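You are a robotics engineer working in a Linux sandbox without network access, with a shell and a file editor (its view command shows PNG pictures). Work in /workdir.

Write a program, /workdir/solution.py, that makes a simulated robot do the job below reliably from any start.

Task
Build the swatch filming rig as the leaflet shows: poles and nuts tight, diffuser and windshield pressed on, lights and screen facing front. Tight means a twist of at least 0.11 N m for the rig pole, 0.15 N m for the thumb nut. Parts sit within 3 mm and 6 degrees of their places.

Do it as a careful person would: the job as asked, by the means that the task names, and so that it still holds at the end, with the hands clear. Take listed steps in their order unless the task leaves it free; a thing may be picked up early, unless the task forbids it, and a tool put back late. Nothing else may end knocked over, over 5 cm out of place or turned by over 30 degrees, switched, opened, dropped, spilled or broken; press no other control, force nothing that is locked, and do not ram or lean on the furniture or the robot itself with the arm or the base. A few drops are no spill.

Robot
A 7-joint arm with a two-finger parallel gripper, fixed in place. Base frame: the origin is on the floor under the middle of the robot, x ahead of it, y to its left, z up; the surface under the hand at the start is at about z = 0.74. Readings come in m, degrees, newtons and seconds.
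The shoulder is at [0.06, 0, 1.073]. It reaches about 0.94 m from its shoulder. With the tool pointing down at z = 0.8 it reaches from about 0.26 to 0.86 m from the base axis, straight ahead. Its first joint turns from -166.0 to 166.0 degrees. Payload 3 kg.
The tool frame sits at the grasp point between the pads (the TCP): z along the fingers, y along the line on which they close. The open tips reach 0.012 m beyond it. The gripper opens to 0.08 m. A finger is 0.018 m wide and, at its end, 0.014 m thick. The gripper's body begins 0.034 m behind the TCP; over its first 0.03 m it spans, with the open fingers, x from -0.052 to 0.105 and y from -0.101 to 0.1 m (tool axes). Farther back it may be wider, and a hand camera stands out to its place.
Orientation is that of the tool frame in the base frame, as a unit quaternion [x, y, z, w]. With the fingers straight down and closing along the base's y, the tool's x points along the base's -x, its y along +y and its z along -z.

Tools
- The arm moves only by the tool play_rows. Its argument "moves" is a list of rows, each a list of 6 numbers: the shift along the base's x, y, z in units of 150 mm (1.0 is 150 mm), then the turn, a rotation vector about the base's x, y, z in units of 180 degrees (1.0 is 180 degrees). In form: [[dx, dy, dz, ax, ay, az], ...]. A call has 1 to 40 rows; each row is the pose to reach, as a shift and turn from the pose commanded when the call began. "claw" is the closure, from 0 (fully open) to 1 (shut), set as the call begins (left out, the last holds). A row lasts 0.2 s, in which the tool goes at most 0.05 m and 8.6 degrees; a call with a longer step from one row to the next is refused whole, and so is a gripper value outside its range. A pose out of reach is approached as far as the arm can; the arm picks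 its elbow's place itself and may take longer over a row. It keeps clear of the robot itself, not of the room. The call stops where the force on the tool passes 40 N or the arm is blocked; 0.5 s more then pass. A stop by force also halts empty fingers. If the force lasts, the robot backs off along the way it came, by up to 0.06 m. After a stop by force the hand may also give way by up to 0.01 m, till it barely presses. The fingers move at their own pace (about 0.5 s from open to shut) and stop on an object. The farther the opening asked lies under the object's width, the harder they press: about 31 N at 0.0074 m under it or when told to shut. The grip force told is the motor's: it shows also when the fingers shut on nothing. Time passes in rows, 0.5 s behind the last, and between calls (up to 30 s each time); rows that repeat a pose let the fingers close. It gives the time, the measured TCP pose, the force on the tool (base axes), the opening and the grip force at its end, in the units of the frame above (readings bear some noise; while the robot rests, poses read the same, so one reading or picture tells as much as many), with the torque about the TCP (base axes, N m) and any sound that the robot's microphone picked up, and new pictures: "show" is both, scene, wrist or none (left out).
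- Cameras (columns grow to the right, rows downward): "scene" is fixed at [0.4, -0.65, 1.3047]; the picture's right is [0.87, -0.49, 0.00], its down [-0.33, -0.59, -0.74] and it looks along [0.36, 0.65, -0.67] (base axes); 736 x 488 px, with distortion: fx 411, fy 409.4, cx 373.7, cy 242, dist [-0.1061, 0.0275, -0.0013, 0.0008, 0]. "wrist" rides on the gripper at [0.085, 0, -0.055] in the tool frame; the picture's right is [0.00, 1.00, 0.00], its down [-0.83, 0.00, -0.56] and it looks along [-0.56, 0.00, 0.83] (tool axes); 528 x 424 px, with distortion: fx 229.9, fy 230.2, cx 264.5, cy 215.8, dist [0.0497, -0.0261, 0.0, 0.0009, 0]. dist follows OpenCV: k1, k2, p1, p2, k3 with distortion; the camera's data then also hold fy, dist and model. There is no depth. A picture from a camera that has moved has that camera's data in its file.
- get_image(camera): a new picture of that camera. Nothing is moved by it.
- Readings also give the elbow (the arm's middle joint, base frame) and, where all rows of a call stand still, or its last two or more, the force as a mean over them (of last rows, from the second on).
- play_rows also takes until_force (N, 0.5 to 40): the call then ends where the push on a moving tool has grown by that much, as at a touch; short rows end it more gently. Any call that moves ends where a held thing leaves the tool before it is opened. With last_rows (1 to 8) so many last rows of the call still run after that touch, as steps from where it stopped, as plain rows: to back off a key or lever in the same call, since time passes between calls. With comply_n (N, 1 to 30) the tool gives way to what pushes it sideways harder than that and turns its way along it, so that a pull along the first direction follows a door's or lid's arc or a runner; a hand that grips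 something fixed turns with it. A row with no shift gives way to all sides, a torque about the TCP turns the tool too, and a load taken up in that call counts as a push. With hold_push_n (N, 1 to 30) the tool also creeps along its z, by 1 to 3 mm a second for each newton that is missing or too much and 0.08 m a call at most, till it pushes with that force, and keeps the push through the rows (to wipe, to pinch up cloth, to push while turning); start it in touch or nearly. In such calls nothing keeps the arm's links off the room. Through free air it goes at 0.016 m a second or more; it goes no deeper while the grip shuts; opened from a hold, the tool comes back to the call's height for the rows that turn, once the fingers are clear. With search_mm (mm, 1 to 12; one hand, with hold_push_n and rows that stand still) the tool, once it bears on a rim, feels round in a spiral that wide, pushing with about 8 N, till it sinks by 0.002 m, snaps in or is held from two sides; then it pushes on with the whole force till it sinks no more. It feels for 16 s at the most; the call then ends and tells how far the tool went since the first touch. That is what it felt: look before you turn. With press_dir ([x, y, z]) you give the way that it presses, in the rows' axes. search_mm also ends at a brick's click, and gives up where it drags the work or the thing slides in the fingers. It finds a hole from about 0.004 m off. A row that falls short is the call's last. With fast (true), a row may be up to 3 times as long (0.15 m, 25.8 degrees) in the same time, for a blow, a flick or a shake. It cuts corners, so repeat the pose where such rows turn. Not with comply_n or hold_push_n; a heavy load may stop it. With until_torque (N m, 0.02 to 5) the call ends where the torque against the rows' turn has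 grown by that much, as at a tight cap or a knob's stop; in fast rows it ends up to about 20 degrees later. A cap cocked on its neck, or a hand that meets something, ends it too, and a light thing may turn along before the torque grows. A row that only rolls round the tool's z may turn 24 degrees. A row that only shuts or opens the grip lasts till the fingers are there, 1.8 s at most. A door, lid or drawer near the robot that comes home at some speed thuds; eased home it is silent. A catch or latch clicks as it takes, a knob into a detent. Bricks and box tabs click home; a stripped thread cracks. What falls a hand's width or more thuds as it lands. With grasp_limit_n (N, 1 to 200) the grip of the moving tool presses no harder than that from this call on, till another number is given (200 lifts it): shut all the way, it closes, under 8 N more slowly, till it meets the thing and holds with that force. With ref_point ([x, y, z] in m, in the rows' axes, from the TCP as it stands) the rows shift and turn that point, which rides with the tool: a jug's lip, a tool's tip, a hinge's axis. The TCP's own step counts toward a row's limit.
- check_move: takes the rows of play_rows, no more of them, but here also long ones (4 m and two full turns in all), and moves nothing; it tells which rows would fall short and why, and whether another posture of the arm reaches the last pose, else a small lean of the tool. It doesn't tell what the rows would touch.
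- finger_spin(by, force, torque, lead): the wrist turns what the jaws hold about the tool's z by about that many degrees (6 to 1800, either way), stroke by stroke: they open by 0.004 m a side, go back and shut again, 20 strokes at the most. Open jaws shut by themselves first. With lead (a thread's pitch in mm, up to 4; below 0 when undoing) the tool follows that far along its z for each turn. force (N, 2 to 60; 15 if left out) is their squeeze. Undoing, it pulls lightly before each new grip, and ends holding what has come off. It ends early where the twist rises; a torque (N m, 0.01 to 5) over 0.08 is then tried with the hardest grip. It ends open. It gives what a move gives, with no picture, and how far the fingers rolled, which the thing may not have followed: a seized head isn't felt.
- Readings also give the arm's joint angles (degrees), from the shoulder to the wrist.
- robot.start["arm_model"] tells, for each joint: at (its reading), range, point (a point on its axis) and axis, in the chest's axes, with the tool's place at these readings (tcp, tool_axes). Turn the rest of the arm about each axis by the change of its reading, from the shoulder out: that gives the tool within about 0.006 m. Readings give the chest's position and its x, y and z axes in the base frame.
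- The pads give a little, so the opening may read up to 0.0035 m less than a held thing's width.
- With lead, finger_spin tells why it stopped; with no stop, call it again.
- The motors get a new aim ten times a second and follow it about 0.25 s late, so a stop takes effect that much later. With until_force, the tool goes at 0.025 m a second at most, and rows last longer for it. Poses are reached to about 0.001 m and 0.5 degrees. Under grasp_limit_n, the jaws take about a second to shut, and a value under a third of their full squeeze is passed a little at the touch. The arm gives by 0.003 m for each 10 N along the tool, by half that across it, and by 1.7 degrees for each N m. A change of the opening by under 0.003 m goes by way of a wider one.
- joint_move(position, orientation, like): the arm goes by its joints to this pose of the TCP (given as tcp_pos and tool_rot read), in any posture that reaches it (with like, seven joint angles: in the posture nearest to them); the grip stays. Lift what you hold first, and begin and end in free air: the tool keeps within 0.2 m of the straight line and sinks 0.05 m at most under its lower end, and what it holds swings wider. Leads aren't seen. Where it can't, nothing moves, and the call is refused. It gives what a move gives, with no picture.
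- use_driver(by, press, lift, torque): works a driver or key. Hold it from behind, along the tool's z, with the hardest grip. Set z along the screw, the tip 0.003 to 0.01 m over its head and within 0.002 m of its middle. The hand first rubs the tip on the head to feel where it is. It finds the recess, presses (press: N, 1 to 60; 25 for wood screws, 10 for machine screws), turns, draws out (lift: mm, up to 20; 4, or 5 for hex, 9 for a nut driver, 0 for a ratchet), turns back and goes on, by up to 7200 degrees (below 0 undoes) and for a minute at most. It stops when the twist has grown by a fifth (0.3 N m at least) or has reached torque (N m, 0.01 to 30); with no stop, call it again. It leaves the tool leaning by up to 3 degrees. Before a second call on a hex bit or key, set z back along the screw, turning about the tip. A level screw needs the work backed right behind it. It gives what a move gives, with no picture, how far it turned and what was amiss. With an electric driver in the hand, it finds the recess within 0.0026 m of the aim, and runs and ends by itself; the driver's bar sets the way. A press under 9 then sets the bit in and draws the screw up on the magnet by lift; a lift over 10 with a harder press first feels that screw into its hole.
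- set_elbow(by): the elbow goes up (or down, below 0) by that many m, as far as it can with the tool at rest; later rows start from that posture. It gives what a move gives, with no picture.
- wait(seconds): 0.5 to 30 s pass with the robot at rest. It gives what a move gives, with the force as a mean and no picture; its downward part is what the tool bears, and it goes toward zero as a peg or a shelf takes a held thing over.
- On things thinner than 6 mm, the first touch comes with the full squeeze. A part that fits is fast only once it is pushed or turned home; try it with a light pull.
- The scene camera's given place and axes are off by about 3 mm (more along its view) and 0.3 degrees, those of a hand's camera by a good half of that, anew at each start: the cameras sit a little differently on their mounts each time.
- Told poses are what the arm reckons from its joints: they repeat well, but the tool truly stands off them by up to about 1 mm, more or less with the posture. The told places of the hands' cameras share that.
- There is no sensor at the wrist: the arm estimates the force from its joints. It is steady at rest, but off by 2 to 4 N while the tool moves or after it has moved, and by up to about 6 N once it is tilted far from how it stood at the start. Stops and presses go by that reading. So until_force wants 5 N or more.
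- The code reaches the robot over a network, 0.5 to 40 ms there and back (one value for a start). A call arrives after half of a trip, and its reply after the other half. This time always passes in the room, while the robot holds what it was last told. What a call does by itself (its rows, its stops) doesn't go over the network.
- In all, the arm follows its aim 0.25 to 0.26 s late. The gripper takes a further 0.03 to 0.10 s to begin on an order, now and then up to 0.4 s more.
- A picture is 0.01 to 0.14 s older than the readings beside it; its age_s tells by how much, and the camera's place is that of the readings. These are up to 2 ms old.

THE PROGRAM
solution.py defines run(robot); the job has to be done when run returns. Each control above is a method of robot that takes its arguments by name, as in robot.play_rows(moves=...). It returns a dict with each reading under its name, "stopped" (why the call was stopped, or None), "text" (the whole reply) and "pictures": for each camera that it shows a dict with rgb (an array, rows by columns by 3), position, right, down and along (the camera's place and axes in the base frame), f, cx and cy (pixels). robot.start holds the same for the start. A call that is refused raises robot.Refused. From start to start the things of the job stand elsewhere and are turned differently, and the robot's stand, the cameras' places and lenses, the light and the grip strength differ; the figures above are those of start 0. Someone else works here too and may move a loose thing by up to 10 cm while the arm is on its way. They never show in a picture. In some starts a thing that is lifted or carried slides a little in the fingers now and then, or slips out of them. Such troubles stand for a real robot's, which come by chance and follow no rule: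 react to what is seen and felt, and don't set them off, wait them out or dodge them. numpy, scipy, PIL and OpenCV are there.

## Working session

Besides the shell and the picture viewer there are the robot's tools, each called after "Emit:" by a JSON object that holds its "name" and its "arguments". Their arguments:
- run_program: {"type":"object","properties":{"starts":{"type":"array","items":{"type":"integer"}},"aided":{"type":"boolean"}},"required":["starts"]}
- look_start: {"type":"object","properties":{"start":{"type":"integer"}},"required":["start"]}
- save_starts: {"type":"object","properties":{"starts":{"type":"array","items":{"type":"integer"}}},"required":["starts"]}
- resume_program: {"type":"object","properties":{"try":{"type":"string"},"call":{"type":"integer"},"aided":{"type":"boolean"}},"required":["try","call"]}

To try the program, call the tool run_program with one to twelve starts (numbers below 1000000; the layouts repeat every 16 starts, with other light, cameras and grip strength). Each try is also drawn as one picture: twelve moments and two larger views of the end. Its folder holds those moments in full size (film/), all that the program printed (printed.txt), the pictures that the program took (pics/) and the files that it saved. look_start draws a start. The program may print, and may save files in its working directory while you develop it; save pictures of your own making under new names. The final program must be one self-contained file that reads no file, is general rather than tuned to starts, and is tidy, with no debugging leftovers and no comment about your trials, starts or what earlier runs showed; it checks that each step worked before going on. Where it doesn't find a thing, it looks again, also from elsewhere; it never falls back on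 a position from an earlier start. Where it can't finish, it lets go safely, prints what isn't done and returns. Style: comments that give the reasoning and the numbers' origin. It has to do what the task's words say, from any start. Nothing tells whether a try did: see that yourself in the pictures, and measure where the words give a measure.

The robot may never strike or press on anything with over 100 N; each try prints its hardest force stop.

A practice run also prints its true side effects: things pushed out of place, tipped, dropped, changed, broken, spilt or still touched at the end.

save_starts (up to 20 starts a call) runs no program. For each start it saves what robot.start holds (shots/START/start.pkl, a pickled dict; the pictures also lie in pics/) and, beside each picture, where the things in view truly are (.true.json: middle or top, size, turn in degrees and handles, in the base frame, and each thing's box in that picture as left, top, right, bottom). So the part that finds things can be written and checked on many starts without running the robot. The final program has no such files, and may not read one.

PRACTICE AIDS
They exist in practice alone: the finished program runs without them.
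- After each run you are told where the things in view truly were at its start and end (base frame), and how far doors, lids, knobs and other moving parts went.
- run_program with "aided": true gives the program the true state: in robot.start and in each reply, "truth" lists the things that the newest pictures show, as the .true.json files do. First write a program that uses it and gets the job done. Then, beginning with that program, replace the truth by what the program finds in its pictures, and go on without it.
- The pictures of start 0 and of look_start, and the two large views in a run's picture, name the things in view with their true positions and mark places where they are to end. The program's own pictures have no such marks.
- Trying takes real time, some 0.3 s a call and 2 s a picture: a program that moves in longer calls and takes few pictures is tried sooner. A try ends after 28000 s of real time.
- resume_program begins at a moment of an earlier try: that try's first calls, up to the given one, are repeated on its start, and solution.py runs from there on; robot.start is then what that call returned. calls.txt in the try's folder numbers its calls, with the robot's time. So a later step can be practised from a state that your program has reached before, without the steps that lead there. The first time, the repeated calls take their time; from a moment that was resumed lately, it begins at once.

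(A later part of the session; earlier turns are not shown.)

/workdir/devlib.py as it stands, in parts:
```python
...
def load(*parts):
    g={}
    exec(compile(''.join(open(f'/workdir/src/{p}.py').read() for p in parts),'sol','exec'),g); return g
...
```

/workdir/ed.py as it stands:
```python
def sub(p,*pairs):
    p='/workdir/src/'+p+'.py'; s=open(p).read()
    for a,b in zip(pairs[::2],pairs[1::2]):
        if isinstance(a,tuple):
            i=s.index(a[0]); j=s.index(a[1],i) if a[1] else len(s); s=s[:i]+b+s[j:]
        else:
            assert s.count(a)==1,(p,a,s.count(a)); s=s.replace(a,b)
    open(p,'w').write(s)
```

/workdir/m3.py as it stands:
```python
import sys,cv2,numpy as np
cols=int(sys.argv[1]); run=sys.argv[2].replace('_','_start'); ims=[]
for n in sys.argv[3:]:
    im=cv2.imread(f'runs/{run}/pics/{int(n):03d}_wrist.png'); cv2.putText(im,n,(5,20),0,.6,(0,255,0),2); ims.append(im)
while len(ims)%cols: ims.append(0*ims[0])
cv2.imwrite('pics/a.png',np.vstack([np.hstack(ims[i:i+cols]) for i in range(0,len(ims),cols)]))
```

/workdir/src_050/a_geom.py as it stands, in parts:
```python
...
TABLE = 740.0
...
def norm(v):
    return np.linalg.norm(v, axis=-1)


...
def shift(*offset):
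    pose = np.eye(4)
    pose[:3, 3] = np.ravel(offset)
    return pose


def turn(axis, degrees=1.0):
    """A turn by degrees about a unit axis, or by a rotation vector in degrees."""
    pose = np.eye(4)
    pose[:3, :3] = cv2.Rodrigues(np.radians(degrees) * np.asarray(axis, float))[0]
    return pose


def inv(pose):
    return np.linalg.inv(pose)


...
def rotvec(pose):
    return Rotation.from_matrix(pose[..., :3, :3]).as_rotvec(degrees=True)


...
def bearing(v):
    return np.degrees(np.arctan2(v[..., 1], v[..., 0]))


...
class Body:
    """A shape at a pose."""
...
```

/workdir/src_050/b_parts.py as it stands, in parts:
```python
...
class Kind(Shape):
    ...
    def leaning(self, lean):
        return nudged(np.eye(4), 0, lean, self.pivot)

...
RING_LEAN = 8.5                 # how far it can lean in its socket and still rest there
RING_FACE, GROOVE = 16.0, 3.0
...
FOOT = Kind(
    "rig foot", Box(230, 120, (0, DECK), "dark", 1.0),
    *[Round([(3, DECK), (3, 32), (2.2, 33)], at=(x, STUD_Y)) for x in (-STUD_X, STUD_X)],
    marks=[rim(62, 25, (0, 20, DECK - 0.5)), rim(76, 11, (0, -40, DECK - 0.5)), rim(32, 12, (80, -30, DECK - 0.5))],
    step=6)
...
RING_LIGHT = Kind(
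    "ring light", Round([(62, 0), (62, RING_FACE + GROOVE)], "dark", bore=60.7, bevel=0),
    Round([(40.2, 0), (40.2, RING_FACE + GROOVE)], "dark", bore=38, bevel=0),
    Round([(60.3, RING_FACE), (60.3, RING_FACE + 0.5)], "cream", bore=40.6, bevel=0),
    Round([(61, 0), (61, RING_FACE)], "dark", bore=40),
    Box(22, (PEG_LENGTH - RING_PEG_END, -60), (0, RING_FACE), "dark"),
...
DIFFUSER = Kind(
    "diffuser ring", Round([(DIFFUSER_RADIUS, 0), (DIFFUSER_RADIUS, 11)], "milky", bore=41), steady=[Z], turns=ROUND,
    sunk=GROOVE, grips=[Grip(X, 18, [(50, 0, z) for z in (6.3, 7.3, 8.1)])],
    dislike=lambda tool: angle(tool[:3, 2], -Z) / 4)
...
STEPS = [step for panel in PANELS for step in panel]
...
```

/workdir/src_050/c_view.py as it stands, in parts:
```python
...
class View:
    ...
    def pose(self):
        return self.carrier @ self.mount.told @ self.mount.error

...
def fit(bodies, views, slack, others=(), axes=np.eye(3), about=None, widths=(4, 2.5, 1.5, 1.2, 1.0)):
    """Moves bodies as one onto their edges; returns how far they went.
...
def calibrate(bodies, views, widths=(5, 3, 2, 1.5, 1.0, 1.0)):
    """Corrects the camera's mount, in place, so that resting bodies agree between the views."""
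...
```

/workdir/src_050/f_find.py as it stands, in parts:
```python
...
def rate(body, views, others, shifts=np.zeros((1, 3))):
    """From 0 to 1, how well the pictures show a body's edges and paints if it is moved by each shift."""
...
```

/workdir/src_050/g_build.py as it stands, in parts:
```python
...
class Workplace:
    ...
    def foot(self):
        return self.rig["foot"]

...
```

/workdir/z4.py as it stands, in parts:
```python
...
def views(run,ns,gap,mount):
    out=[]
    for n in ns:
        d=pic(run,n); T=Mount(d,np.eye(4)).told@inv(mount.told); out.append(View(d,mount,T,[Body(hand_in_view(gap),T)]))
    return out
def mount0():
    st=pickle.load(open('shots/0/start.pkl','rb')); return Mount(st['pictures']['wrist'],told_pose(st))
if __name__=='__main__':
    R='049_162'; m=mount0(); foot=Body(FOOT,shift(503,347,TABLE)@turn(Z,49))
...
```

Emit:
{"name": "run_program", "arguments": {"starts": [167,168,169,170,171,172,173,174]}}

```text
start 167: the program ran to its end; ended at 1453 s after 608 calls; force stops 0; side effects: none; picture: runs/050_start167/film.png
truly, at the start (base frame, m): rig foot middle [0.445, 0.379, 0.756], turned 82.0 degrees; cross bar middle [0.617, 0.5, 0.748], turned -59.0 degrees; ring light middle [0.416, 0.643, 0.749], turned -45.0 degrees; microphone middle [0.607, 0.293, 0.75], turned -46.0 degrees; fill light middle [0.693, 0.303, 0.781], turned -40.0 degrees; colour filter middle [0.721, 0.379, 0.769], turned -52.0 degrees; shutter remote middle [0.894, 0.23, 0.765], turned 178.0 degrees; battery pack middle [0.555, 0.177, 0.757], turned -55.0 degrees; phone middle [0.826, 0.331, 0.819], turned -49.0 degrees; rig pole middle [0.178, 0.498, 0.789], turned -11.0 degrees; rig pole middle [0.292, 0.524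, 0.789], turned -22.0 degrees; thumb nut middle [0.61, 0.263, 0.747], turned -34.0 degrees; thumb nut middle [0.664, 0.226, 0.747], turned -74.0 degrees; diffuser ring middle [0.328, 0.787, 0.745], turned -7.0 degrees; foam windshield middle [0.722, 0.196, 0.757], turned -46.0 degrees
truly, at the end (base frame, m): rig foot middle [0.444, 0.378, 0.756], turned 82.0 degrees; cross bar middle [0.415, 0.381, 0.847], turned 82.0 degrees; ring light middle [0.416, 0.38, 0.948], turned 82.0 degrees; microphone middle [0.407, 0.321, 0.877], turned 79.0 degrees; fill light middle [0.425, 0.44, 0.878], turned 82.0 degrees; shutter remote middle [0.486, 0.453, 0.773], turned 82.0 degrees; battery pack middle [0.424, 0.38, 0.769], turned 82.0 degrees; phone middle [0.484, 0.372, 0.819], turned 81.0 degrees; rig pole middle [0.402, 0.288, 0.814], turned 146.0 degrees; rig pole middle [0.428, 0.476, 0.814], turned 63.0 degrees; thumb nut middle [0.428, 0.476, 0.863], turned -100.0 degrees; thumb nut middle [0.402, 0.288, 0.863], turned 39.0 degrees; diffuser ring middle [0.429, 0.378, 0.99], turned 82.0 degrees; foam windshield middle [0.407, 0.321, 0.905], turned 81.0 degrees
All parts are on the rig.

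start 168: the program ran to its end; ended at 1581 s after 645 calls; force stops 0; side effects: none; picture: runs/050_start168/film.png
truly, at the start (base frame, m): rig foot middle [0.612, -0.039, 0.756], turned -84.0 degrees; cross bar middle [0.727, -0.042, 0.748], turned 94.0 degrees; ring light middle [0.665, 0.165, 0.749], turned -90.0 degrees; microphone middle [0.49, -0.088, 0.774], turned -40.0 degrees; fill light middle [0.626, -0.277, 0.781], turned -92.0 degrees; colour filter middle [0.722, -0.229, 0.769], turned -84.0 degrees; shutter remote middle [0.832, -0.357, 0.765], turned 111.0 degrees; battery pack middle [0.518, -0.446, 0.757], turned 157.0 degrees; phone middle [0.725, -0.379, 0.819], turned -79.0 degrees; rig pole middle [0.531, 0.187, 0.789], turned -99.0 degrees; rig pole middle [0.463, 0.226, 0.789], turned -59.0 degrees; thumb nut middle [0.456, -0.157, 0.747], turned 119.0 degrees; thumb nut middle [0.551, -0.227, 0.747], turned -116.0 degrees; diffuser ring middle [0.65, 0.325, 0.745], turned -87.0 degrees; foam windshield middle [0.506, -0.336, 0.757], turned 69.0 degrees
truly, at the end (base frame, m): rig foot middle [0.611, -0.038, 0.756], turned -83.0 degrees; cross bar middle [0.64, -0.034, 0.847], turned 97.0 degrees; ring light middle [0.639, -0.034, 0.948], turned -83.0 degrees; microphone middle [0.632, 0.026, 0.877], turned 96.0 degrees; fill light middle [0.648, -0.094, 0.878], turned -82.0 degrees; colour filter middle [0.638, -0.095, 0.901], turned 97.0 degrees; shutter remote middle [0.591, -0.121, 0.773], turned -82.0 degrees; battery pack middle [0.631, -0.036, 0.769], turned -83.0 degrees; phone middle [0.572, -0.043, 0.819], turned -83.0 degrees; rig pole middle [0.652, -0.129, 0.814], turned 30.0 degrees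; rig pole middle [0.629, 0.06, 0.814], turned 112.0 degrees; thumb nut middle [0.629, 0.06, 0.863], turned 9.0 degrees; thumb nut middle [0.652, -0.129, 0.863], turned 99.0 degrees; diffuser ring middle [0.627, -0.036, 0.99], turned 97.0 degrees; foam windshield middle [0.632, 0.026, 0.905], turned 137.0 degrees
Trying again: the diffuser ring slipped out of the grip.
All parts are on the rig.

start 169: the program ran to its end; ended at 1522 s after 664 calls; force stops 0; side effects: none; picture: runs/050_start169/film.png
truly, at the start (base frame, m): rig foot middle [0.576, 0.375, 0.756], turned -48.0 degrees; cross bar middle [0.665, 0.47, 0.748], turned -42.0 degrees; ring light middle [0.468, 0.573, 0.749], turned -40.0 degrees; microphone middle [0.413, 0.268, 0.774], turned 116.0 degrees; fill light middle [0.751, 0.236, 0.781], turned -38.0 degrees; colour filter middle [0.785, 0.334, 0.769], turned -21.0 degrees; shutter remote middle [0.772, 0.042, 0.765], turned -163.0 degrees; battery pack middle [0.497, 0.189, 0.757], turned -75.0 degrees; phone middle [0.934, 0.269, 0.819], turned -54.0 degrees; rig pole middle [0.262, 0.5, 0.789], turned -78.0 degrees; rig pole middle [0.329, 0.438, 0.789], turned -75.0 degrees; thumb nut middle [0.558, 0.156, 0.747], turned -51.0 degrees; thumb nut middle [0.7, 0.193, 0.747], turned -65.0 degrees; diffuser ring middle [0.328, 0.639, 0.745], turned 45.0 degrees; foam windshield middle [0.822, 0.178, 0.757], turned -87.0 degrees; parts block middle [0.73, 0.254, 0.749], turned -38.0 degrees
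truly, at the end (base frame, m): rig foot middle [0.575, 0.375, 0.756], turned -48.0 degrees; cross bar middle [0.598, 0.395, 0.847], turned 132.0 degrees; ring light middle [0.596, 0.395, 0.948], turned -48.0 degrees; microphone middle [0.557, 0.44, 0.877], turned 43.0 degrees; fill light middle [0.638, 0.35, 0.878], turned -48.0 degrees; colour filter middle [0.631, 0.344, 0.901], turned 132.0 degrees; shutter remote middle [0.606, 0.296, 0.773], turned 132.0 degrees; battery pack middle [0.589, 0.389, 0.769], turned 132.0 degrees; phone middle [0.545, 0.348, 0.819], turned -48.0 degrees; rig pole middle [0.533, 0.465, 0.814], turned -169.0 degrees; rig pole middle [0.661, 0.325, 0.814], turned -89.0 degrees; thumb nut middle [0.533, 0.465, 0.863], turned 68.0 degrees; thumb nut middle [0.661, 0.325, 0.863], turned -125.0 degrees; diffuser ring middle [0.587, 0.386, 0.99], turned -48.0 degrees; foam windshield middle [0.557, 0.44, 0.905], turned -30.0 degrees
All parts are on the rig.

start 170: the program ran to its end; ended at 1990 s after 891 calls; force stops 0; side effects: none; picture: runs/050_start170/film.png
truly, at the start (base frame, m): rig foot middle [0.512, 0.378, 0.756], turned 120.0 degrees; cross bar middle [0.621, 0.494, 0.748], turned -37.0 degrees; ring light middle [0.453, 0.61, 0.749], turned -45.0 degrees; microphone middle [0.376, 0.317, 0.774], turned -62.0 degrees; fill light middle [0.701, 0.238, 0.781], turned -38.0 degrees; colour filter middle [0.766, 0.397, 0.769], turned -45.0 degrees; shutter remote middle [0.824, 0.322, 0.765], turned -4.0 degrees; battery pack middle [0.806, 0.031, 0.757], turned 57.0 degrees; phone middle [0.872, 0.228, 0.819], turned -57.0 degrees; rig pole middle [0.362, 0.487, 0.789], turned -68.0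 degrees; rig pole middle [0.232, 0.563, 0.789], turned -49.0 degrees; thumb nut middle [0.52, 0.175, 0.747], turned -40.0 degrees; thumb nut middle [0.574, 0.159, 0.747], turned -42.0 degrees; diffuser ring middle [0.355, 0.737, 0.745], turned -26.0 degrees; foam windshield middle [0.636, 0.199, 0.757], turned -52.0 degrees
truly, at the end (base frame, m): rig foot middle [0.51, 0.377, 0.756], turned 121.0 degrees; cross bar middle [0.485, 0.361, 0.847], turned -59.0 degrees; ring light middle [0.486, 0.362, 0.948], turned 120.0 degrees; microphone middle [0.516, 0.31, 0.877], turned 31.0 degrees; fill light middle [0.455, 0.414, 0.878], turned 122.0 degrees; colour filter middle [0.463, 0.42, 0.901], turned 122.0 degrees; shutter remote middle [0.496, 0.462, 0.773], turned -59.0 degrees; battery pack middle [0.494, 0.367, 0.769], turned -59.0 degrees; phone middle [0.545, 0.397, 0.819], turned 120.0 degrees; rig pole middle [0.436, 0.444, 0.814], turned -168.0 degrees; rig pole middle [0.533, 0.28, 0.814], turned 105.0 degrees; thumb nut middle [0.436, 0.444, 0.863], turned -21.0 degrees; thumb nut middle [0.533, 0.28, 0.863], turned 93.0 degrees; diffuser ring middle [0.497, 0.368, 0.99], turned 120.0 degrees; foam windshield middle [0.516, 0.31, 0.905], turned 39.0 degrees
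Trying again: the ring light doesn't show as it was thought to stand.
Trying again: the diffuser has fallen off the ring light.
Trying again: the diffuser has fallen off the ring light.
Trying again: the shutter remote doesn't show as it was thought to stand.
All parts are on the rig.

start 171: the program ran to its end; ended at 1583 s after 673 calls; force stops 0; side effects: none; picture: runs/050_start171/film.png
truly, at the start (base frame, m): rig foot middle [0.595, 0.003, 0.756], turned -77.0 degrees; cross bar middle [0.74, 0.017, 0.748], turned -98.0 degrees; ring light middle [0.665, 0.215, 0.749], turned -90.0 degrees; microphone middle [0.436, 0.046, 0.774], turned 121.0 degrees; fill light middle [0.612, -0.245, 0.781], turned -100.0 degrees; colour filter middle [0.685, -0.202, 0.769], turned -92.0 degrees; shutter remote middle [0.661, -0.312, 0.765], turned 84.0 degrees; battery pack middle [0.836, -0.311, 0.757], turned 100.0 degrees; phone middle [0.728, -0.31, 0.819], turned -90.0 degrees; rig pole middle [0.425, 0.277, 0.789], turned -103.0 degrees; rig pole middle [0.493, 0.211, 0.789], turned -104.0 degrees; thumb nut middle [0.457, -0.121, 0.747], turned 105.0 degrees; thumb nut middle [0.502, -0.218, 0.747], turned -92.0 degrees; diffuser ring middle [0.607, 0.396, 0.745], turned 64.0 degrees; foam windshield middle [0.551, -0.315, 0.757], turned -139.0 degrees
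truly, at the end (base frame, m): rig foot middle [0.594, 0.003, 0.756], turned -77.0 degrees; cross bar middle [0.623, 0.01, 0.847], turned -77.0 degrees; ring light middle [0.622, 0.01, 0.948], turned -77.0 degrees; microphone middle [0.611, 0.069, 0.877], turned -78.0 degrees; fill light middle [0.636, -0.049, 0.878], turned -78.0 degrees; colour filter middle [0.626, -0.051, 0.901], turned -77.0 degrees; shutter remote middle [0.583, -0.082, 0.773], turned 103.0 degrees; battery pack middle [0.614, 0.007, 0.769], turned 103.0 degrees; phone middle [0.555, -0.006, 0.819], turned -77.0 degrees; rig pole middle [0.645, -0.083, 0.814], turned 48.0 degrees; rig pole middle [0.602, 0.102, 0.814], turned -90.0 degrees; thumb nut middle [0.602, 0.102, 0.863], turned -61.0 degrees; thumb nut middle [0.645, -0.083, 0.863], turned 86.0 degrees; diffuser ring middle [0.61, 0.007, 0.99], turned 103.0 degrees; foam windshield middle [0.611, 0.069, 0.905], turned 57.0 degrees
Trying again: the foam windshield doesn't show as it was thought to stand.
All parts are on the rig.

start 172: the program ran to its end; ended at 1420 s after 620 calls; force stops 0; side effects: none; picture: runs/050_start172/film.png
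truly, at the start (base frame, m): rig foot middle [0.62, 0.491, 0.756], turned -48.0 degrees; cross bar middle [0.454, 0.264, 0.748], turned 141.0 degrees; ring light middle [0.425, 0.587, 0.749], turned -45.0 degrees; microphone middle [0.499, 0.326, 0.774], turned -16.0 degrees; fill light middle [0.706, 0.26, 0.781], turned -47.0 degrees; colour filter middle [0.756, 0.358, 0.769], turned -31.0 degrees; shutter remote middle [0.797, 0.398, 0.765], turned -177.0 degrees; battery pack middle [0.585, 0.34, 0.757], turned -38.0 degrees; phone middle [0.867, 0.251, 0.819], turned -21.0 degrees; rig pole middle [0.291, 0.541, 0.789], turned -29.0 degrees; rig pole middle [0.237, 0.499, 0.789], turned -75.0 degrees; thumb nut middle [0.596, 0.243, 0.747], turned -34.0 degrees; thumb nut middle [0.639, 0.137, 0.747], turned -10.0 degrees; diffuser ring middle [0.223, 0.662, 0.745], turned 173.0 degrees; foam windshield middle [0.685, 0.107, 0.757], turned -31.0 degrees
truly, at the end (base frame, m): rig foot middle [0.619, 0.491, 0.756], turned -48.0 degrees; cross bar middle [0.64, 0.511, 0.847], turned -48.0 degrees; ring light middle [0.64, 0.51, 0.948], turned -47.0 degrees; microphone middle [0.6, 0.555, 0.877], turned -49.0 degrees; fill light middle [0.68, 0.466, 0.878], turned -48.0 degrees; colour filter middle [0.674, 0.46, 0.901], turned -48.0 degrees; shutter remote middle [0.651, 0.412, 0.773], turned -48.0 degrees; battery pack middle [0.634, 0.505, 0.769], turned 132.0 degrees; phone middle [0.589, 0.463, 0.819], turned -47.0 degrees; rig pole middle [0.578, 0.581, 0.814], turned 77.0 degrees; rig pole middle [0.705, 0.44, 0.814], turned 91.0 degrees; thumb nut middle [0.578, 0.581, 0.863], turned -171.0 degrees; thumb nut middle [0.705, 0.44, 0.863], turned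 -162.0 degrees; diffuser ring middle [0.631, 0.501, 0.99], turned 133.0 degrees; foam windshield middle [0.6, 0.555, 0.905], turned 116.0 degrees
All parts are on the rig.

start 173: the program ran to its end; ended at 1435 s after 627 calls; force stops 0; side effects: none; picture: runs/050_start173/film.png
truly, at the start (base frame, m): rig foot middle [0.543, -0.21, 0.756], turned 156.0 degrees; cross bar middle [0.717, -0.23, 0.748], turned -90.0 degrees; ring light middle [0.665, 0.015, 0.749], turned -90.0 degrees; microphone middle [0.373, -0.268, 0.774], turned -168.0 degrees; fill light middle [0.646, -0.437, 0.781], turned -85.0 degrees; colour filter middle [0.716, -0.39, 0.769], turned -91.0 degrees; shutter remote middle [0.766, -0.269, 0.765], turned -12.0 degrees; battery pack middle [0.555, -0.556, 0.757], turned 43.0 degrees; phone middle [0.728, -0.494, 0.819], turned -75.0 degrees; rig pole middle [0.604, 0.103, 0.789], turned -76.0 degrees; rig pole middle [0.531, 0.174, 0.789], turned -120.0 degrees; thumb nut middle [0.478, -0.385, 0.747], turned -67.0 degrees; thumb nut middle [0.573, -0.38, 0.747], turned -99.0 degrees; diffuser ring middle [0.396, 0.034, 0.745], turned 13.0 degrees; foam windshield middle [0.558, -0.488, 0.757], turned -118.0 degrees
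truly, at the end (base frame, m): rig foot middle [0.543, -0.209, 0.756], turned 155.0 degrees; cross bar middle [0.531, -0.237, 0.847], turned 155.0 degrees; ring light middle [0.532, -0.236, 0.948], turned 155.0 degrees; microphone middle [0.585, -0.262, 0.877], turned 154.0 degrees; fill light middle [0.477, -0.209, 0.878], turned 155.0 degrees; colour filter middle [0.481, -0.201, 0.901], turned 154.0 degrees; shutter remote middle [0.483, -0.148, 0.773], turned 155.0 degrees; battery pack middle [0.534, -0.227, 0.769], turned 155.0 degrees; phone middle [0.559, -0.173, 0.819], turned 155.0 degrees; rig pole middle [0.444, -0.196, 0.814], turned 172.0 degrees; rig pole middle [0.616, -0.276, 0.814], turned -141.0 degrees; thumb nut middle [0.616, -0.276, 0.863], turned 0.0 degrees; thumb nut middle [0.444, -0.196, 0.863], turned 102.0 degrees; diffuser ring middle [0.537, -0.225, 0.99], turned -25.0 degrees; foam windshield middle [0.585, -0.262, 0.905], turned -53.0 degrees
All parts are on the rig.

start 174: the program ran to its end; ended at 1622 s after 740 calls; force stops 0; side effects: none; picture: runs/050_start174/film.png
truly, at the start (base frame, m): rig foot middle [0.457, -0.201, 0.756], turned -123.0 degrees; cross bar middle [0.783, -0.19, 0.748], turned -93.0 degrees; ring light middle [0.694, 0.016, 0.749], turned -87.0 degrees; microphone middle [0.663, -0.186, 0.774], turned -147.0 degrees; fill light middle [0.649, -0.407, 0.781], turned -77.0 degrees; colour filter middle [0.737, -0.384, 0.769], turned -93.0 degrees; shutter remote middle [0.689, -0.608, 0.765], turned 52.0 degrees; battery pack middle [0.706, -0.27, 0.757], turned 66.0 degrees; phone middle [0.702, -0.506, 0.819], turned -91.0 degrees; rig pole middle [0.465, 0.032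, 0.789], turned -114.0 degrees; rig pole middle [0.55, 0.163, 0.789], turned -104.0 degrees; thumb nut middle [0.48, -0.376, 0.747], turned -95.0 degrees; thumb nut middle [0.558, -0.462, 0.747], turned -84.0 degrees; diffuser ring middle [0.761, 0.19, 0.745], turned -61.0 degrees; foam windshield middle [0.501, -0.484, 0.757], turned -96.0 degrees
truly, at the end (base frame, m): rig foot middle [0.459, -0.203, 0.756], turned -123.0 degrees; cross bar middle [0.484, -0.219, 0.847], turned -123.0 degrees; ring light middle [0.483, -0.218, 0.948], turned -124.0 degrees; microphone middle [0.517, -0.169, 0.877], turned 153.0 degrees; fill light middle [0.451, -0.269, 0.878], turned -123.0 degrees; colour filter middle [0.442, -0.264, 0.901], turned 57.0 degrees; shutter remote middle [0.39, -0.254, 0.773], turned -123.0 degrees; battery pack middle [0.475, -0.214, 0.769], turned -123.0 degrees; phone middle [0.423, -0.183, 0.819], turned -123.0 degrees; rig pole middle [0.535, -0.14, 0.814], turned -52.0 degrees; rig pole middle [0.432, -0.3, 0.814], turned -102.0 degrees; thumb nut middle [0.432, -0.3, 0.863], turned 141.0 degrees; thumb nut middle [0.535, -0.14, 0.863], turned 34.0 degrees; diffuser ring middle [0.472, -0.211, 0.99], turned 56.0 degrees; foam windshield middle [0.517, -0.169, 0.905], turned -70.0 degrees
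Trying again: the fill light didn't go in.
All parts are on the rig.
```

```bash
cd /workdir; cat > m4.py <<'E'
# list pictures with camera place relative to a point: run x y z from to
import sys,json,glob,numpy as np
run=sys.argv[1].replace('_','_start'); c=np.array(list(map(float,sys.argv[2:5]))); a,b=map(int,sys.argv[5:7])
for p in sorted(glob.glob(f'runs/{run}/pics/*_wrist.json'),key=lambda p:int(p.split('/')[-1].split('_')[0])):
    n=int(p.split('/')[-1].split('_')[0]); d=json.load(open(p))
    if a<=n<=b:
        R=np.array([d['right'],d['down'],d['along']]).T; Rm=np.array([[0,1,0],[-.826,0,-.564],[-.564,0,.826]]).T; T=R@Rm.T
        tcp=1000*np.array(d['position'])-T@[85,0,-55]; print(n,round(np.linalg.norm(tcp-c)),end='; ')
E
python3 m4.py 050_170 497 368 1035 480 860
```

```text
485 428; 487 449; 490 428; 492 449; 496 439; 498 412; 499 412; 501 423; 505 426; 507 452; 509 453; 512 453; 518 51; 520 53; 527 59; 529 56; 532 73; 533 73; 536 463; 540 403; 542 432; 544 452; 547 452; 552 101; 554 88; 561 85; 563 103; 574 33; 576 82; 579 83; 581 83; 583 83; 585 83; 586 83; 589 227; 592 239; 597 210; 601 158; 602 158; 607 210; 611 245; 613 285; 615 304; 618 304; 624 462; 626 481; 630 471; 632 446; 633 446; 635 386; 640 368; 642 400; 644 410; 647 410; 652 100; 654 88; 661 85; 663 103; 676 33; 678 83; 688 45; 690 81; 693 81; 695 81; 697 81; 699 81; 700 81; 702 206; 705 195; 709 210; 712 157; 713 157; 719 249; 723 222; 725 266; 727 285; 730 285; 735 385; 737 407; 741 396; 743 366; 744 366; 747 423; 751 375; 753 405; 755 411; 758 411; 763 95; 765 81; 773 77; 775 95; 788 34; 790 83; 791 83; 794 321; 799 359; 801 386; 803 412; 806 412; 811 406; 813 419; 816 398; 818 416; 821 394; 823 412; 828 408; 830 384; 831 384; 834 371; 837 407; 840 365; 842 365; 844 365; 846 365; 849 209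; 854 156; 855 156; 860 436; 
```

```bash
cd /workdir; python3 m3.py 3 050_170 554 561 563 654 661 663 676 678 688; python3 -c "
import cv2; im=cv2.imread('pics/a.png'); cv2.imwrite('pics/a.png',cv2.resize(im,None,fx=.8,fy=.8,interpolation=cv2.INTER_AREA))"
```

```text
(no output)
```

View /workdir/pics/a.png

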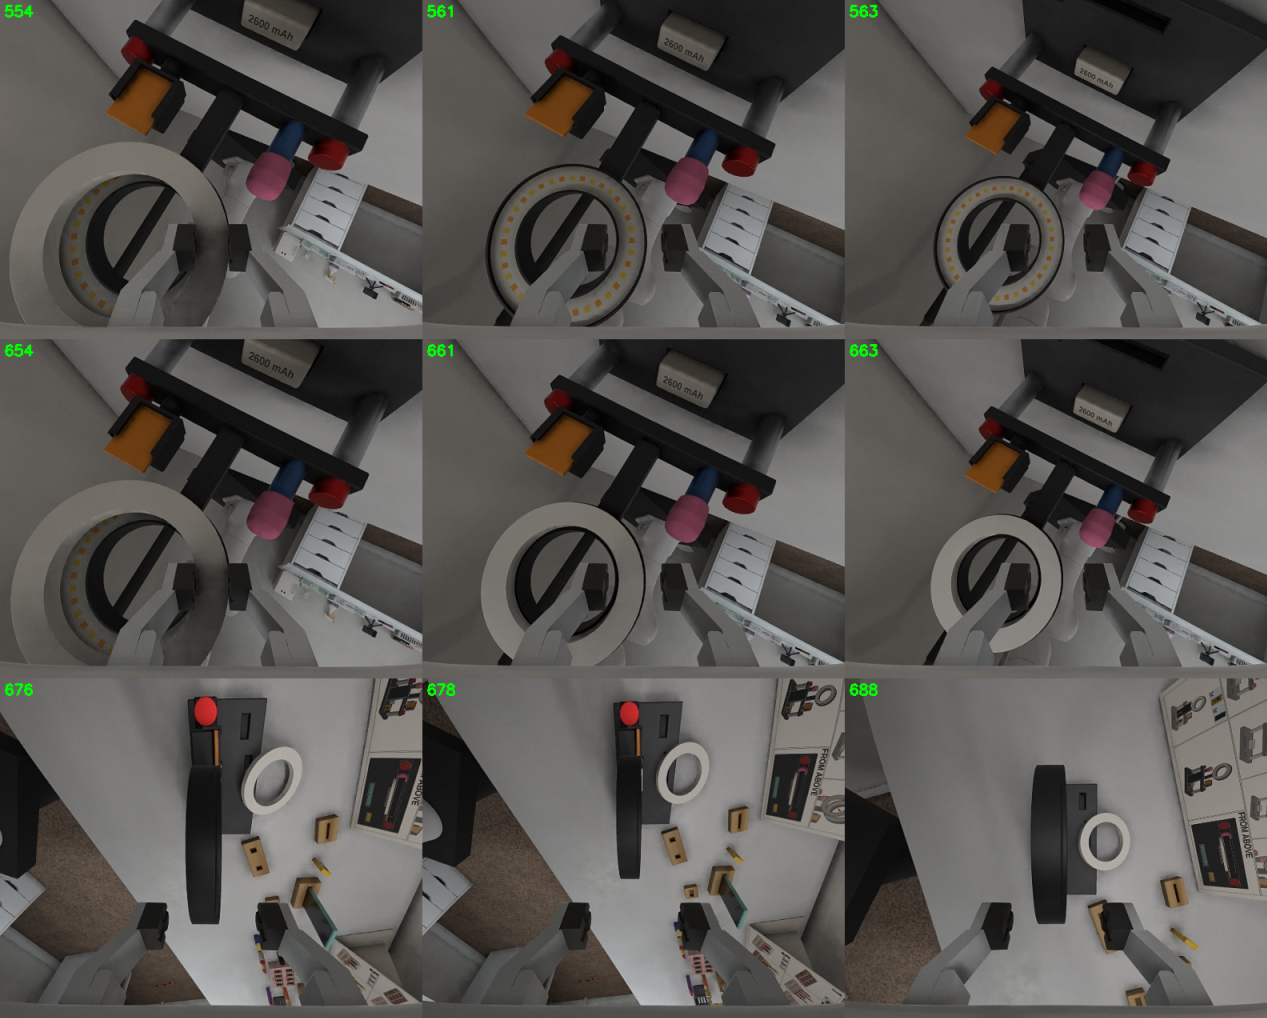

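```bash
cd /workdir; grep -n "^DIFFUSER\|^RING_LIGHT\|^RING_FACE\|^RING_SEAT\|^RING_LEAN" -A7 src/b_parts.py | cut -c1-150 | head -60; python3 m4.py 049_154 497 368 1035 400 620; cat > z6.py <<'E'
from z4 import *
def setup(R,x,y,yaw):
    m=mount0(); foot=Body(FOOT,shift(x,y,TABLE)@turn(Z,yaw)); N=sorted(int(p.split('/')[-1].split('_')[0]) for p in glob.glob('runs/'+R.replace('_','_start')+'/pics/*_wrist.png'))
    calibrate([foot],views(R,N[5:9],80,m)); calibrate([foot],views(R,N[5:9]+N[21:25],80,m)); print(m.error[:3,3],rotvec(m.error),foot.pose[:3,3],bearing(foot.pose[:3,0])); return m
def rel(a,b):
    d=inv(a)@b; return d[:3,3].round(1),np.degrees(np.cross(Z,d[:3,2]))[:2].round(1)
if __name__=='__main__':
  R='050_170'; m=setup(R,512,378,120); F=shift(510,377,TABLE)@turn(Z,120.7)
  for held,after in (([552,554],[561,563]),([652,654],[661,663]),([763,765],[773,775])):
    rig=[Body(FOOT,F)]+[Body(s.kind,F@s.seat) for s in STEPS[:10]]; A=views(R,after,30,m); fit(rig,A,(3,3,.4,0,0,2)); ring0=rig[0].pose@STEPS[10].seat
    H=views(R,held,18,m); d=Body(DIFFUSER,ring0@shift((RING_FACE+8+GROOVE+12)*Z)); fit([d],H[1:],(3,3,2,3,3,0),widths=(8,6,4,2,1.5))
    print('foot',rel(F,rig[0].pose)[0],'held',*rel(ring0,d.pose),rate(d,H[1:],[]),'in hand',(inv(H[1].carrier)@d.pose)[:3,3],'tool',rel(ring0,H[1].carrier)[0])
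    r=Body(RING_LIGHT,ring0@RING_LIGHT.leaning(-RING_LEAN*X)); d=Body(DIFFUSER,r.pose@shift(RING_FACE*Z))
    if held[0]>600: fit([d],A,(3,3,3,4,4,0),widths=(8,6,4,2,1.5)); print('  diffuser',*rel(ring0,d.pose),rate(d,A,[]))
    fit([r],A,(3,1,3,3,3,1),[d]*(held[0]>600),widths=(6,4,2,1.5)); print('  ring',*rel(ring0,r.pose),rate(r,A,[d]*(held[0]>600)))
E
echo; python3 z6.py
```

```text
53:RING_LEAN = 8.5                 # how far it can lean in its socket and still rest there
54:RING_FACE, GROOVE = 16.0, 3.0
55:DIFFUSER_RADIUS = 59.0
56-ROUND = 24                      # the turns in which a round part is tried
57-
58-PARTS_BLOCK = Shape(Box((-83, 27), 44, (-6, 12.5), "wood", 2.0))
59-FILTER_HOLDER = Shape(Box(60, 40, (-4, 15), "wood", 2.0))
60-PHONE_STAND = Shape(Box(100, 56, (-6, 20.5), "wood", 2.0))
61-REMOTE_HOLDER = Kind("remote's holder", Box(50, 40, (-4, 12), "wood", 2.0), turns=2)
62-
--
109:RING_LIGHT = Kind(
110-    "ring light", Round([(62, 0), (62, RING_FACE + GROOVE)], "dark", bore=60.7, bevel=0),
111-    Round([(40.2, 0), (40.2, RING_FACE + GROOVE)], "dark", bore=38, bevel=0),
112-    Round([(60.3, RING_FACE), (60.3, RING_FACE + 0.5)], "cream", bore=40.6, bevel=0),
113-    Round([(61, 0), (61, RING_FACE)], "dark", bore=40),
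114-    Box(22, (PEG_LENGTH - RING_PEG_END, -60), (0, RING_FACE), "dark"),
115-    Box(PEG, (-RING_PEG_END, PEG_LENGTH - RING_PEG_END), (8 - PEG / 2, 8 + PEG / 2), bevel=0.5),
116-    creases=False, sought=("dark", "cream"), rests=rests(Z, -Z), steady=[Z, -Z],
--
121:DIFFUSER = Kind(
122-    "diffuser ring", Round([(DIFFUSER_RADIUS, 0), (DIFFUSER_RADIUS, 11)], "milky", bore=41), steady=[Z], turns=ROUND,
123-    sunk=GROOVE, grips=[Grip(X, 18, [(50, 0, z) for z in (6.3, 7.3, 8.1)])],
124-    dislike=lambda tool: angle(tool[:3, 2], -Z) / 4)
125-REMOTE = Kind(
126-    "shutter remote", Box(30, 9.5, (0, 50), "yellow", 2.5),
127-    decals=[Box(15, 10, (26, 42), "dark"), Box(9, 10, (11, 20))],
128-    rests=[Rest(Z), Rest(Z, 4, REMOTE_HOLDER), *rests(Y, X)], steady=[Z], turns=2,
--
146:RING_SEAT = SOCKET @ shift(0, RING_FACE / 2, RING_PEG_END) @ turn(X, 90)
147-# The leaflet's panels, in order. Within a panel the order is free; the low part had best come
148-# first, as the tall ones would be in the hand's way.
149-PANELS = [
150-    [Step("battery pack", BATTERY, shift(0, 20, 12), ["foot"], 12),
151-     Step("left pole", POLE, shift(-STUD_X, STUD_Y, DECK), ["foot"], 9, 0.11),
152-     Step("right pole", POLE, shift(STUD_X, STUD_Y, DECK), ["foot"], 9, 0.11)],
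153-    [Step("cross bar", BAR, BAR_SEAT, ["left pole", "right pole"], 24)],
400 102; 402 68; 407 94; 408 94; 415 333; 418 296; 420 331; 422 350; 425 350; 429 82; 431 108; 438 118; 440 80; 442 91; 443 91; 446 331; 450 306; 452 342; 454 361; 457 361; 462 403; 464 425; 468 414; 470 385; 471 385; 473 418; 477 427; 479 453; 481 454; 484 454; 490 52; 492 54; 495 53; 497 54; 511 61; 513 58; 515 71; 516 71; 519 425; 523 404; 525 431; 527 451; 530 451; 535 103; 537 90; 545 86; 547 105; 560 33; 562 82; 563 82; 567 329; 573 360; 575 388; 577 413; 580 413; 585 408; 587 427; 591 420; 593 395; 594 394; 597 373; 600 409; 602 434; 604 435; 607 435; 612 206; 614 238; 
[-0.34  0.84 -1.59] [ 0.03  0.05 -0.  ] [511.22 378.25 739.93] 119.99529397659879
foot [-0.2 -0.8  0.1] held [ 0.1  0.5 40.1] [-0.3 -0. ] [0.73] in hand [-11.65 -51.    12.93] tool [-44.5 -24.1  57.6]
  ring [ -1.5  -0.9 -21.8] [-8.1 -0.2] [0.67]
foot [-0.2 -0.7  0. ] held [ 0.3  0.2 38.8] [-0.3 -0. ] [0.75] in hand [-11.52 -50.95  13.72] tool [-44.5 -24.   56.8]
  diffuser [-0.9  0.7 -4.7] [-9.4 -0.1] [0.78]
  ring [ -0.   -1.1 -23. ] [-7.9 -0.4] [0.71]
foot [ 0.1 -0.4 -0.1] held [ 1.2 -0.7 39.2] [-0.3 -0. ] [0.68] in hand [-10.45 -50.97  13.8 ] tool [-48.8 -11.3  56.4]
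  diffuser [-0.1  1.4 -3.2] [-8.3  0.7] [0.91]
  ring [  0.1  -0.9 -21.3] [-7.8 -0.6] [0.75]
```

```bash
cd /workdir; python3 m4.py 050_174 451 -269 900 230 430; ls runs/050_start167/pics/*.png | tail -3
```

```text
230 312; 234 96; 236 91; 243 102; 245 106; 247 93; 248 93; 251 236; 254 231; 256 251; 258 264; 261 264; 264 158; 266 156; 282 156; 284 162; 286 144; 287 144; 290 168; 296 129; 298 162; 300 181; 303 181; 308 43; 310 35; 326 35; 328 58; 330 73; 331 73; 334 228; 339 232; 341 241; 343 254; 346 254; 353 63; 355 29; 420 233; 422 241; 425 227; 428 236; runs/050_start167/pics/649_wrist.png
runs/050_start167/pics/652_wrist.png
runs/050_start167/pics/655_wrist.png
```

```bash
cd /workdir; python3 m4.py 050_174 451 -269 900 420 540; python3 m3.py 3 050_174 343 346 353 355 420 422; cp pics/a.png pics/b.png; python3 m3.py 3 050_167 649 652 655; python3 -c "
import cv2,numpy as np; im=np.vstack([cv2.imread('pics/b.png'),cv2.imread('pics/a.png')]); cv2.imwrite('pics/a.png',cv2.resize(im,None,fx=.85,fy=.85,interpolation=cv2.INTER_AREA))"
```

```text
420 233; 422 241; 425 227; 428 236; 432 226; 434 218; 437 161; 439 160; 441 160; 443 160; 446 120; 448 71; 449 71; 452 238; 456 229; 458 240; 460 250; 463 250; 468 58; 470 25; 477 26; 479 75; 484 56; 485 56; 489 248; 494 232; 496 247; 498 259; 501 259; 503 244; 505 126; 507 120; 515 120; 517 132; 519 133; 520 133; 522 295; 527 308; 529 316; 531 324; 534 324; 538 114; 540 80; 
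```

View /workdir/pics/a.png

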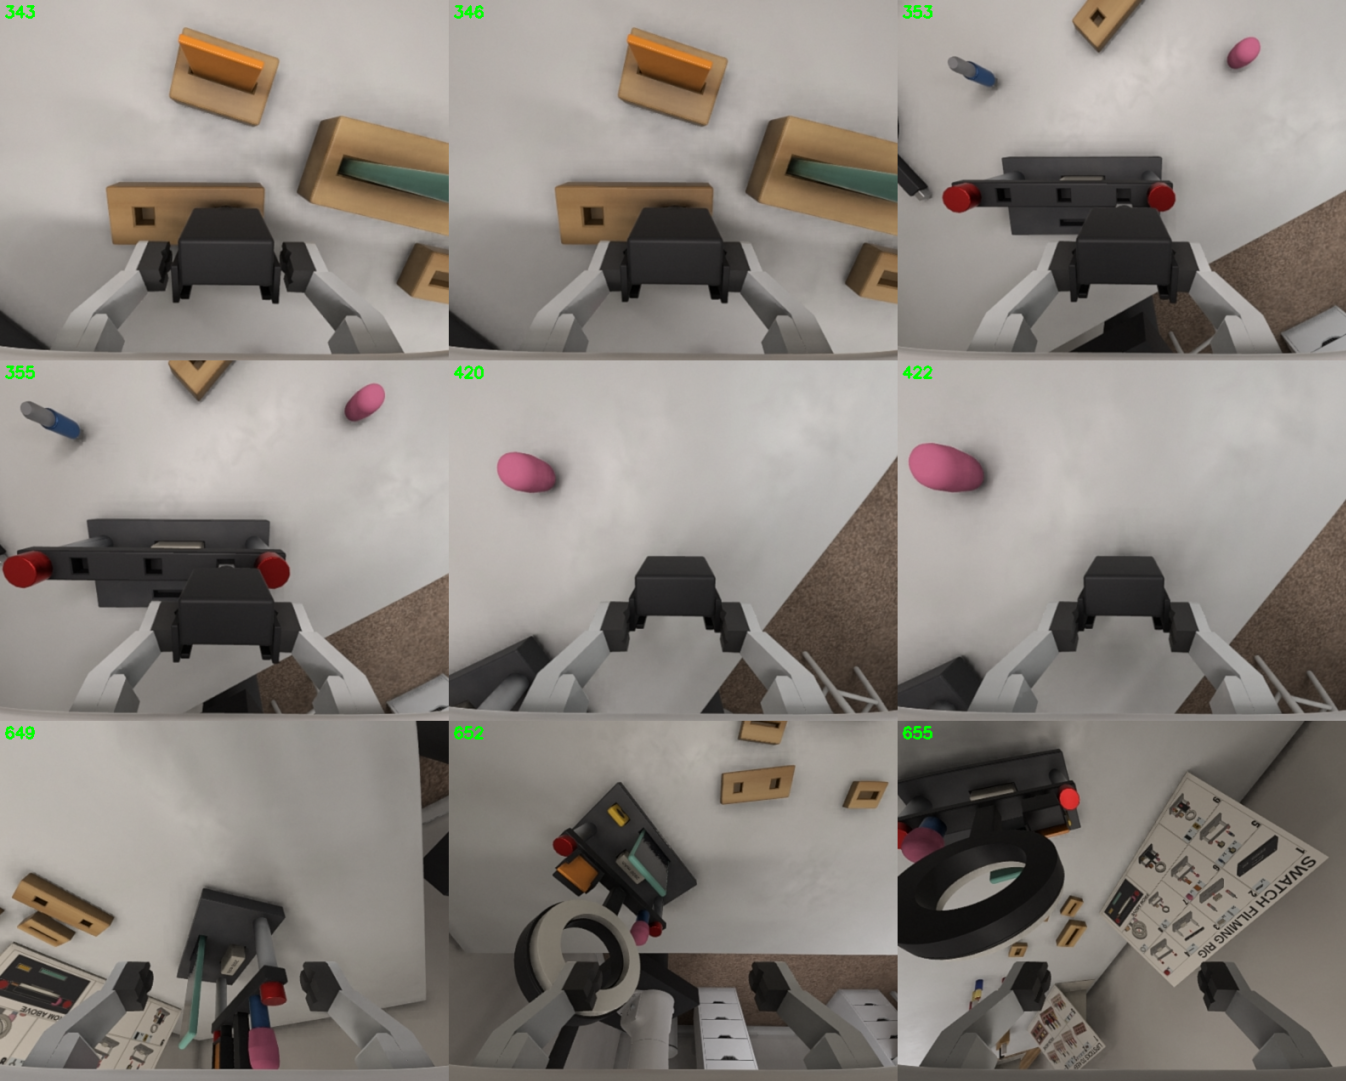

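```bash
cd /workdir; cat > e1.py <<'E'
from ed import sub
sub('g_build','''        vouched = [name for step in STEPS if step.name in self.rig and step.kind is not DIFFUSER for name in step.guides]
''','''        under = [name for step in STEPS if step.name in self.rig and step.kind is not DIFFUSER for name in step.guides]
''','''"diffuser", *vouched)''','''"diffuser", *under)''')
E
PYTHONPATH=. python3 e1.py; sh mkf.sh; diff final_050.py solution.py; cp solution.py final_051.py; rm -rf src_051; cp -r src src_051; head -40 solution.py
```

```text
2435 lines; long: []
once: []
unused flanks {'eye'}
['print(f"Trying again: {trouble}.")', 'print("All parts are on the rig.")', 'print(f"Stopping, as {trouble}. Not done: {left}.")', 'print(f"Not done: the {name} wasn\'t felt to come tight.")']
2357,2358c2357,2358
<         vouched = [name for step in STEPS if step.name in self.rig and step.kind is not DIFFUSER for name in step.guides]
<         for name, part in [item for item in self.rig.items() if item[0] not in ("foot", "diffuser", *vouched)]:
---
>         under = [name for step in STEPS if step.name in self.rig and step.kind is not DIFFUSER for name in step.guides]
>         for name, part in [item for item in self.rig.items() if item[0] not in ("foot", "diffuser", *under)]:
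"""Builds the swatch filming rig, panel by panel as its leaflet shows.

The hand camera surveys the table, and models of the parts are fitted to its pictures. For each part
a grasp is planned that suits both where it lies and where it belongs, by way of the table if need be.
The part is measured again on the way to it and in the hand, let into its seat by feel, fastened, and
then looked at. When a check fails, the hand is freed, the table is looked over and the step is redone.
"""
import copy
import functools
import itertools
from collections import Counter, namedtuple

import cv2
import numpy as np
from scipy import ndimage
from scipy.optimize import linprog
from scipy.spatial import KDTree
from scipy.spatial.transform import Rotation

# Lengths are in mm and angles in degrees, poses are 4 x 4 matrices in the base frame.
TABLE = 740.0
X, Y, Z = np.eye(3)


class Trouble(Exception):
    """A step did not work; the message says what was seen or felt."""


# ----------------------------------------------------------------------------- poses

def unit(v):
    return v / np.maximum(np.linalg.norm(v, axis=-1, keepdims=True), 1e-9)


def norm(v):
    return np.linalg.norm(v, axis=-1)


def dot(a, b):
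    return (a * b).sum(-1)
```

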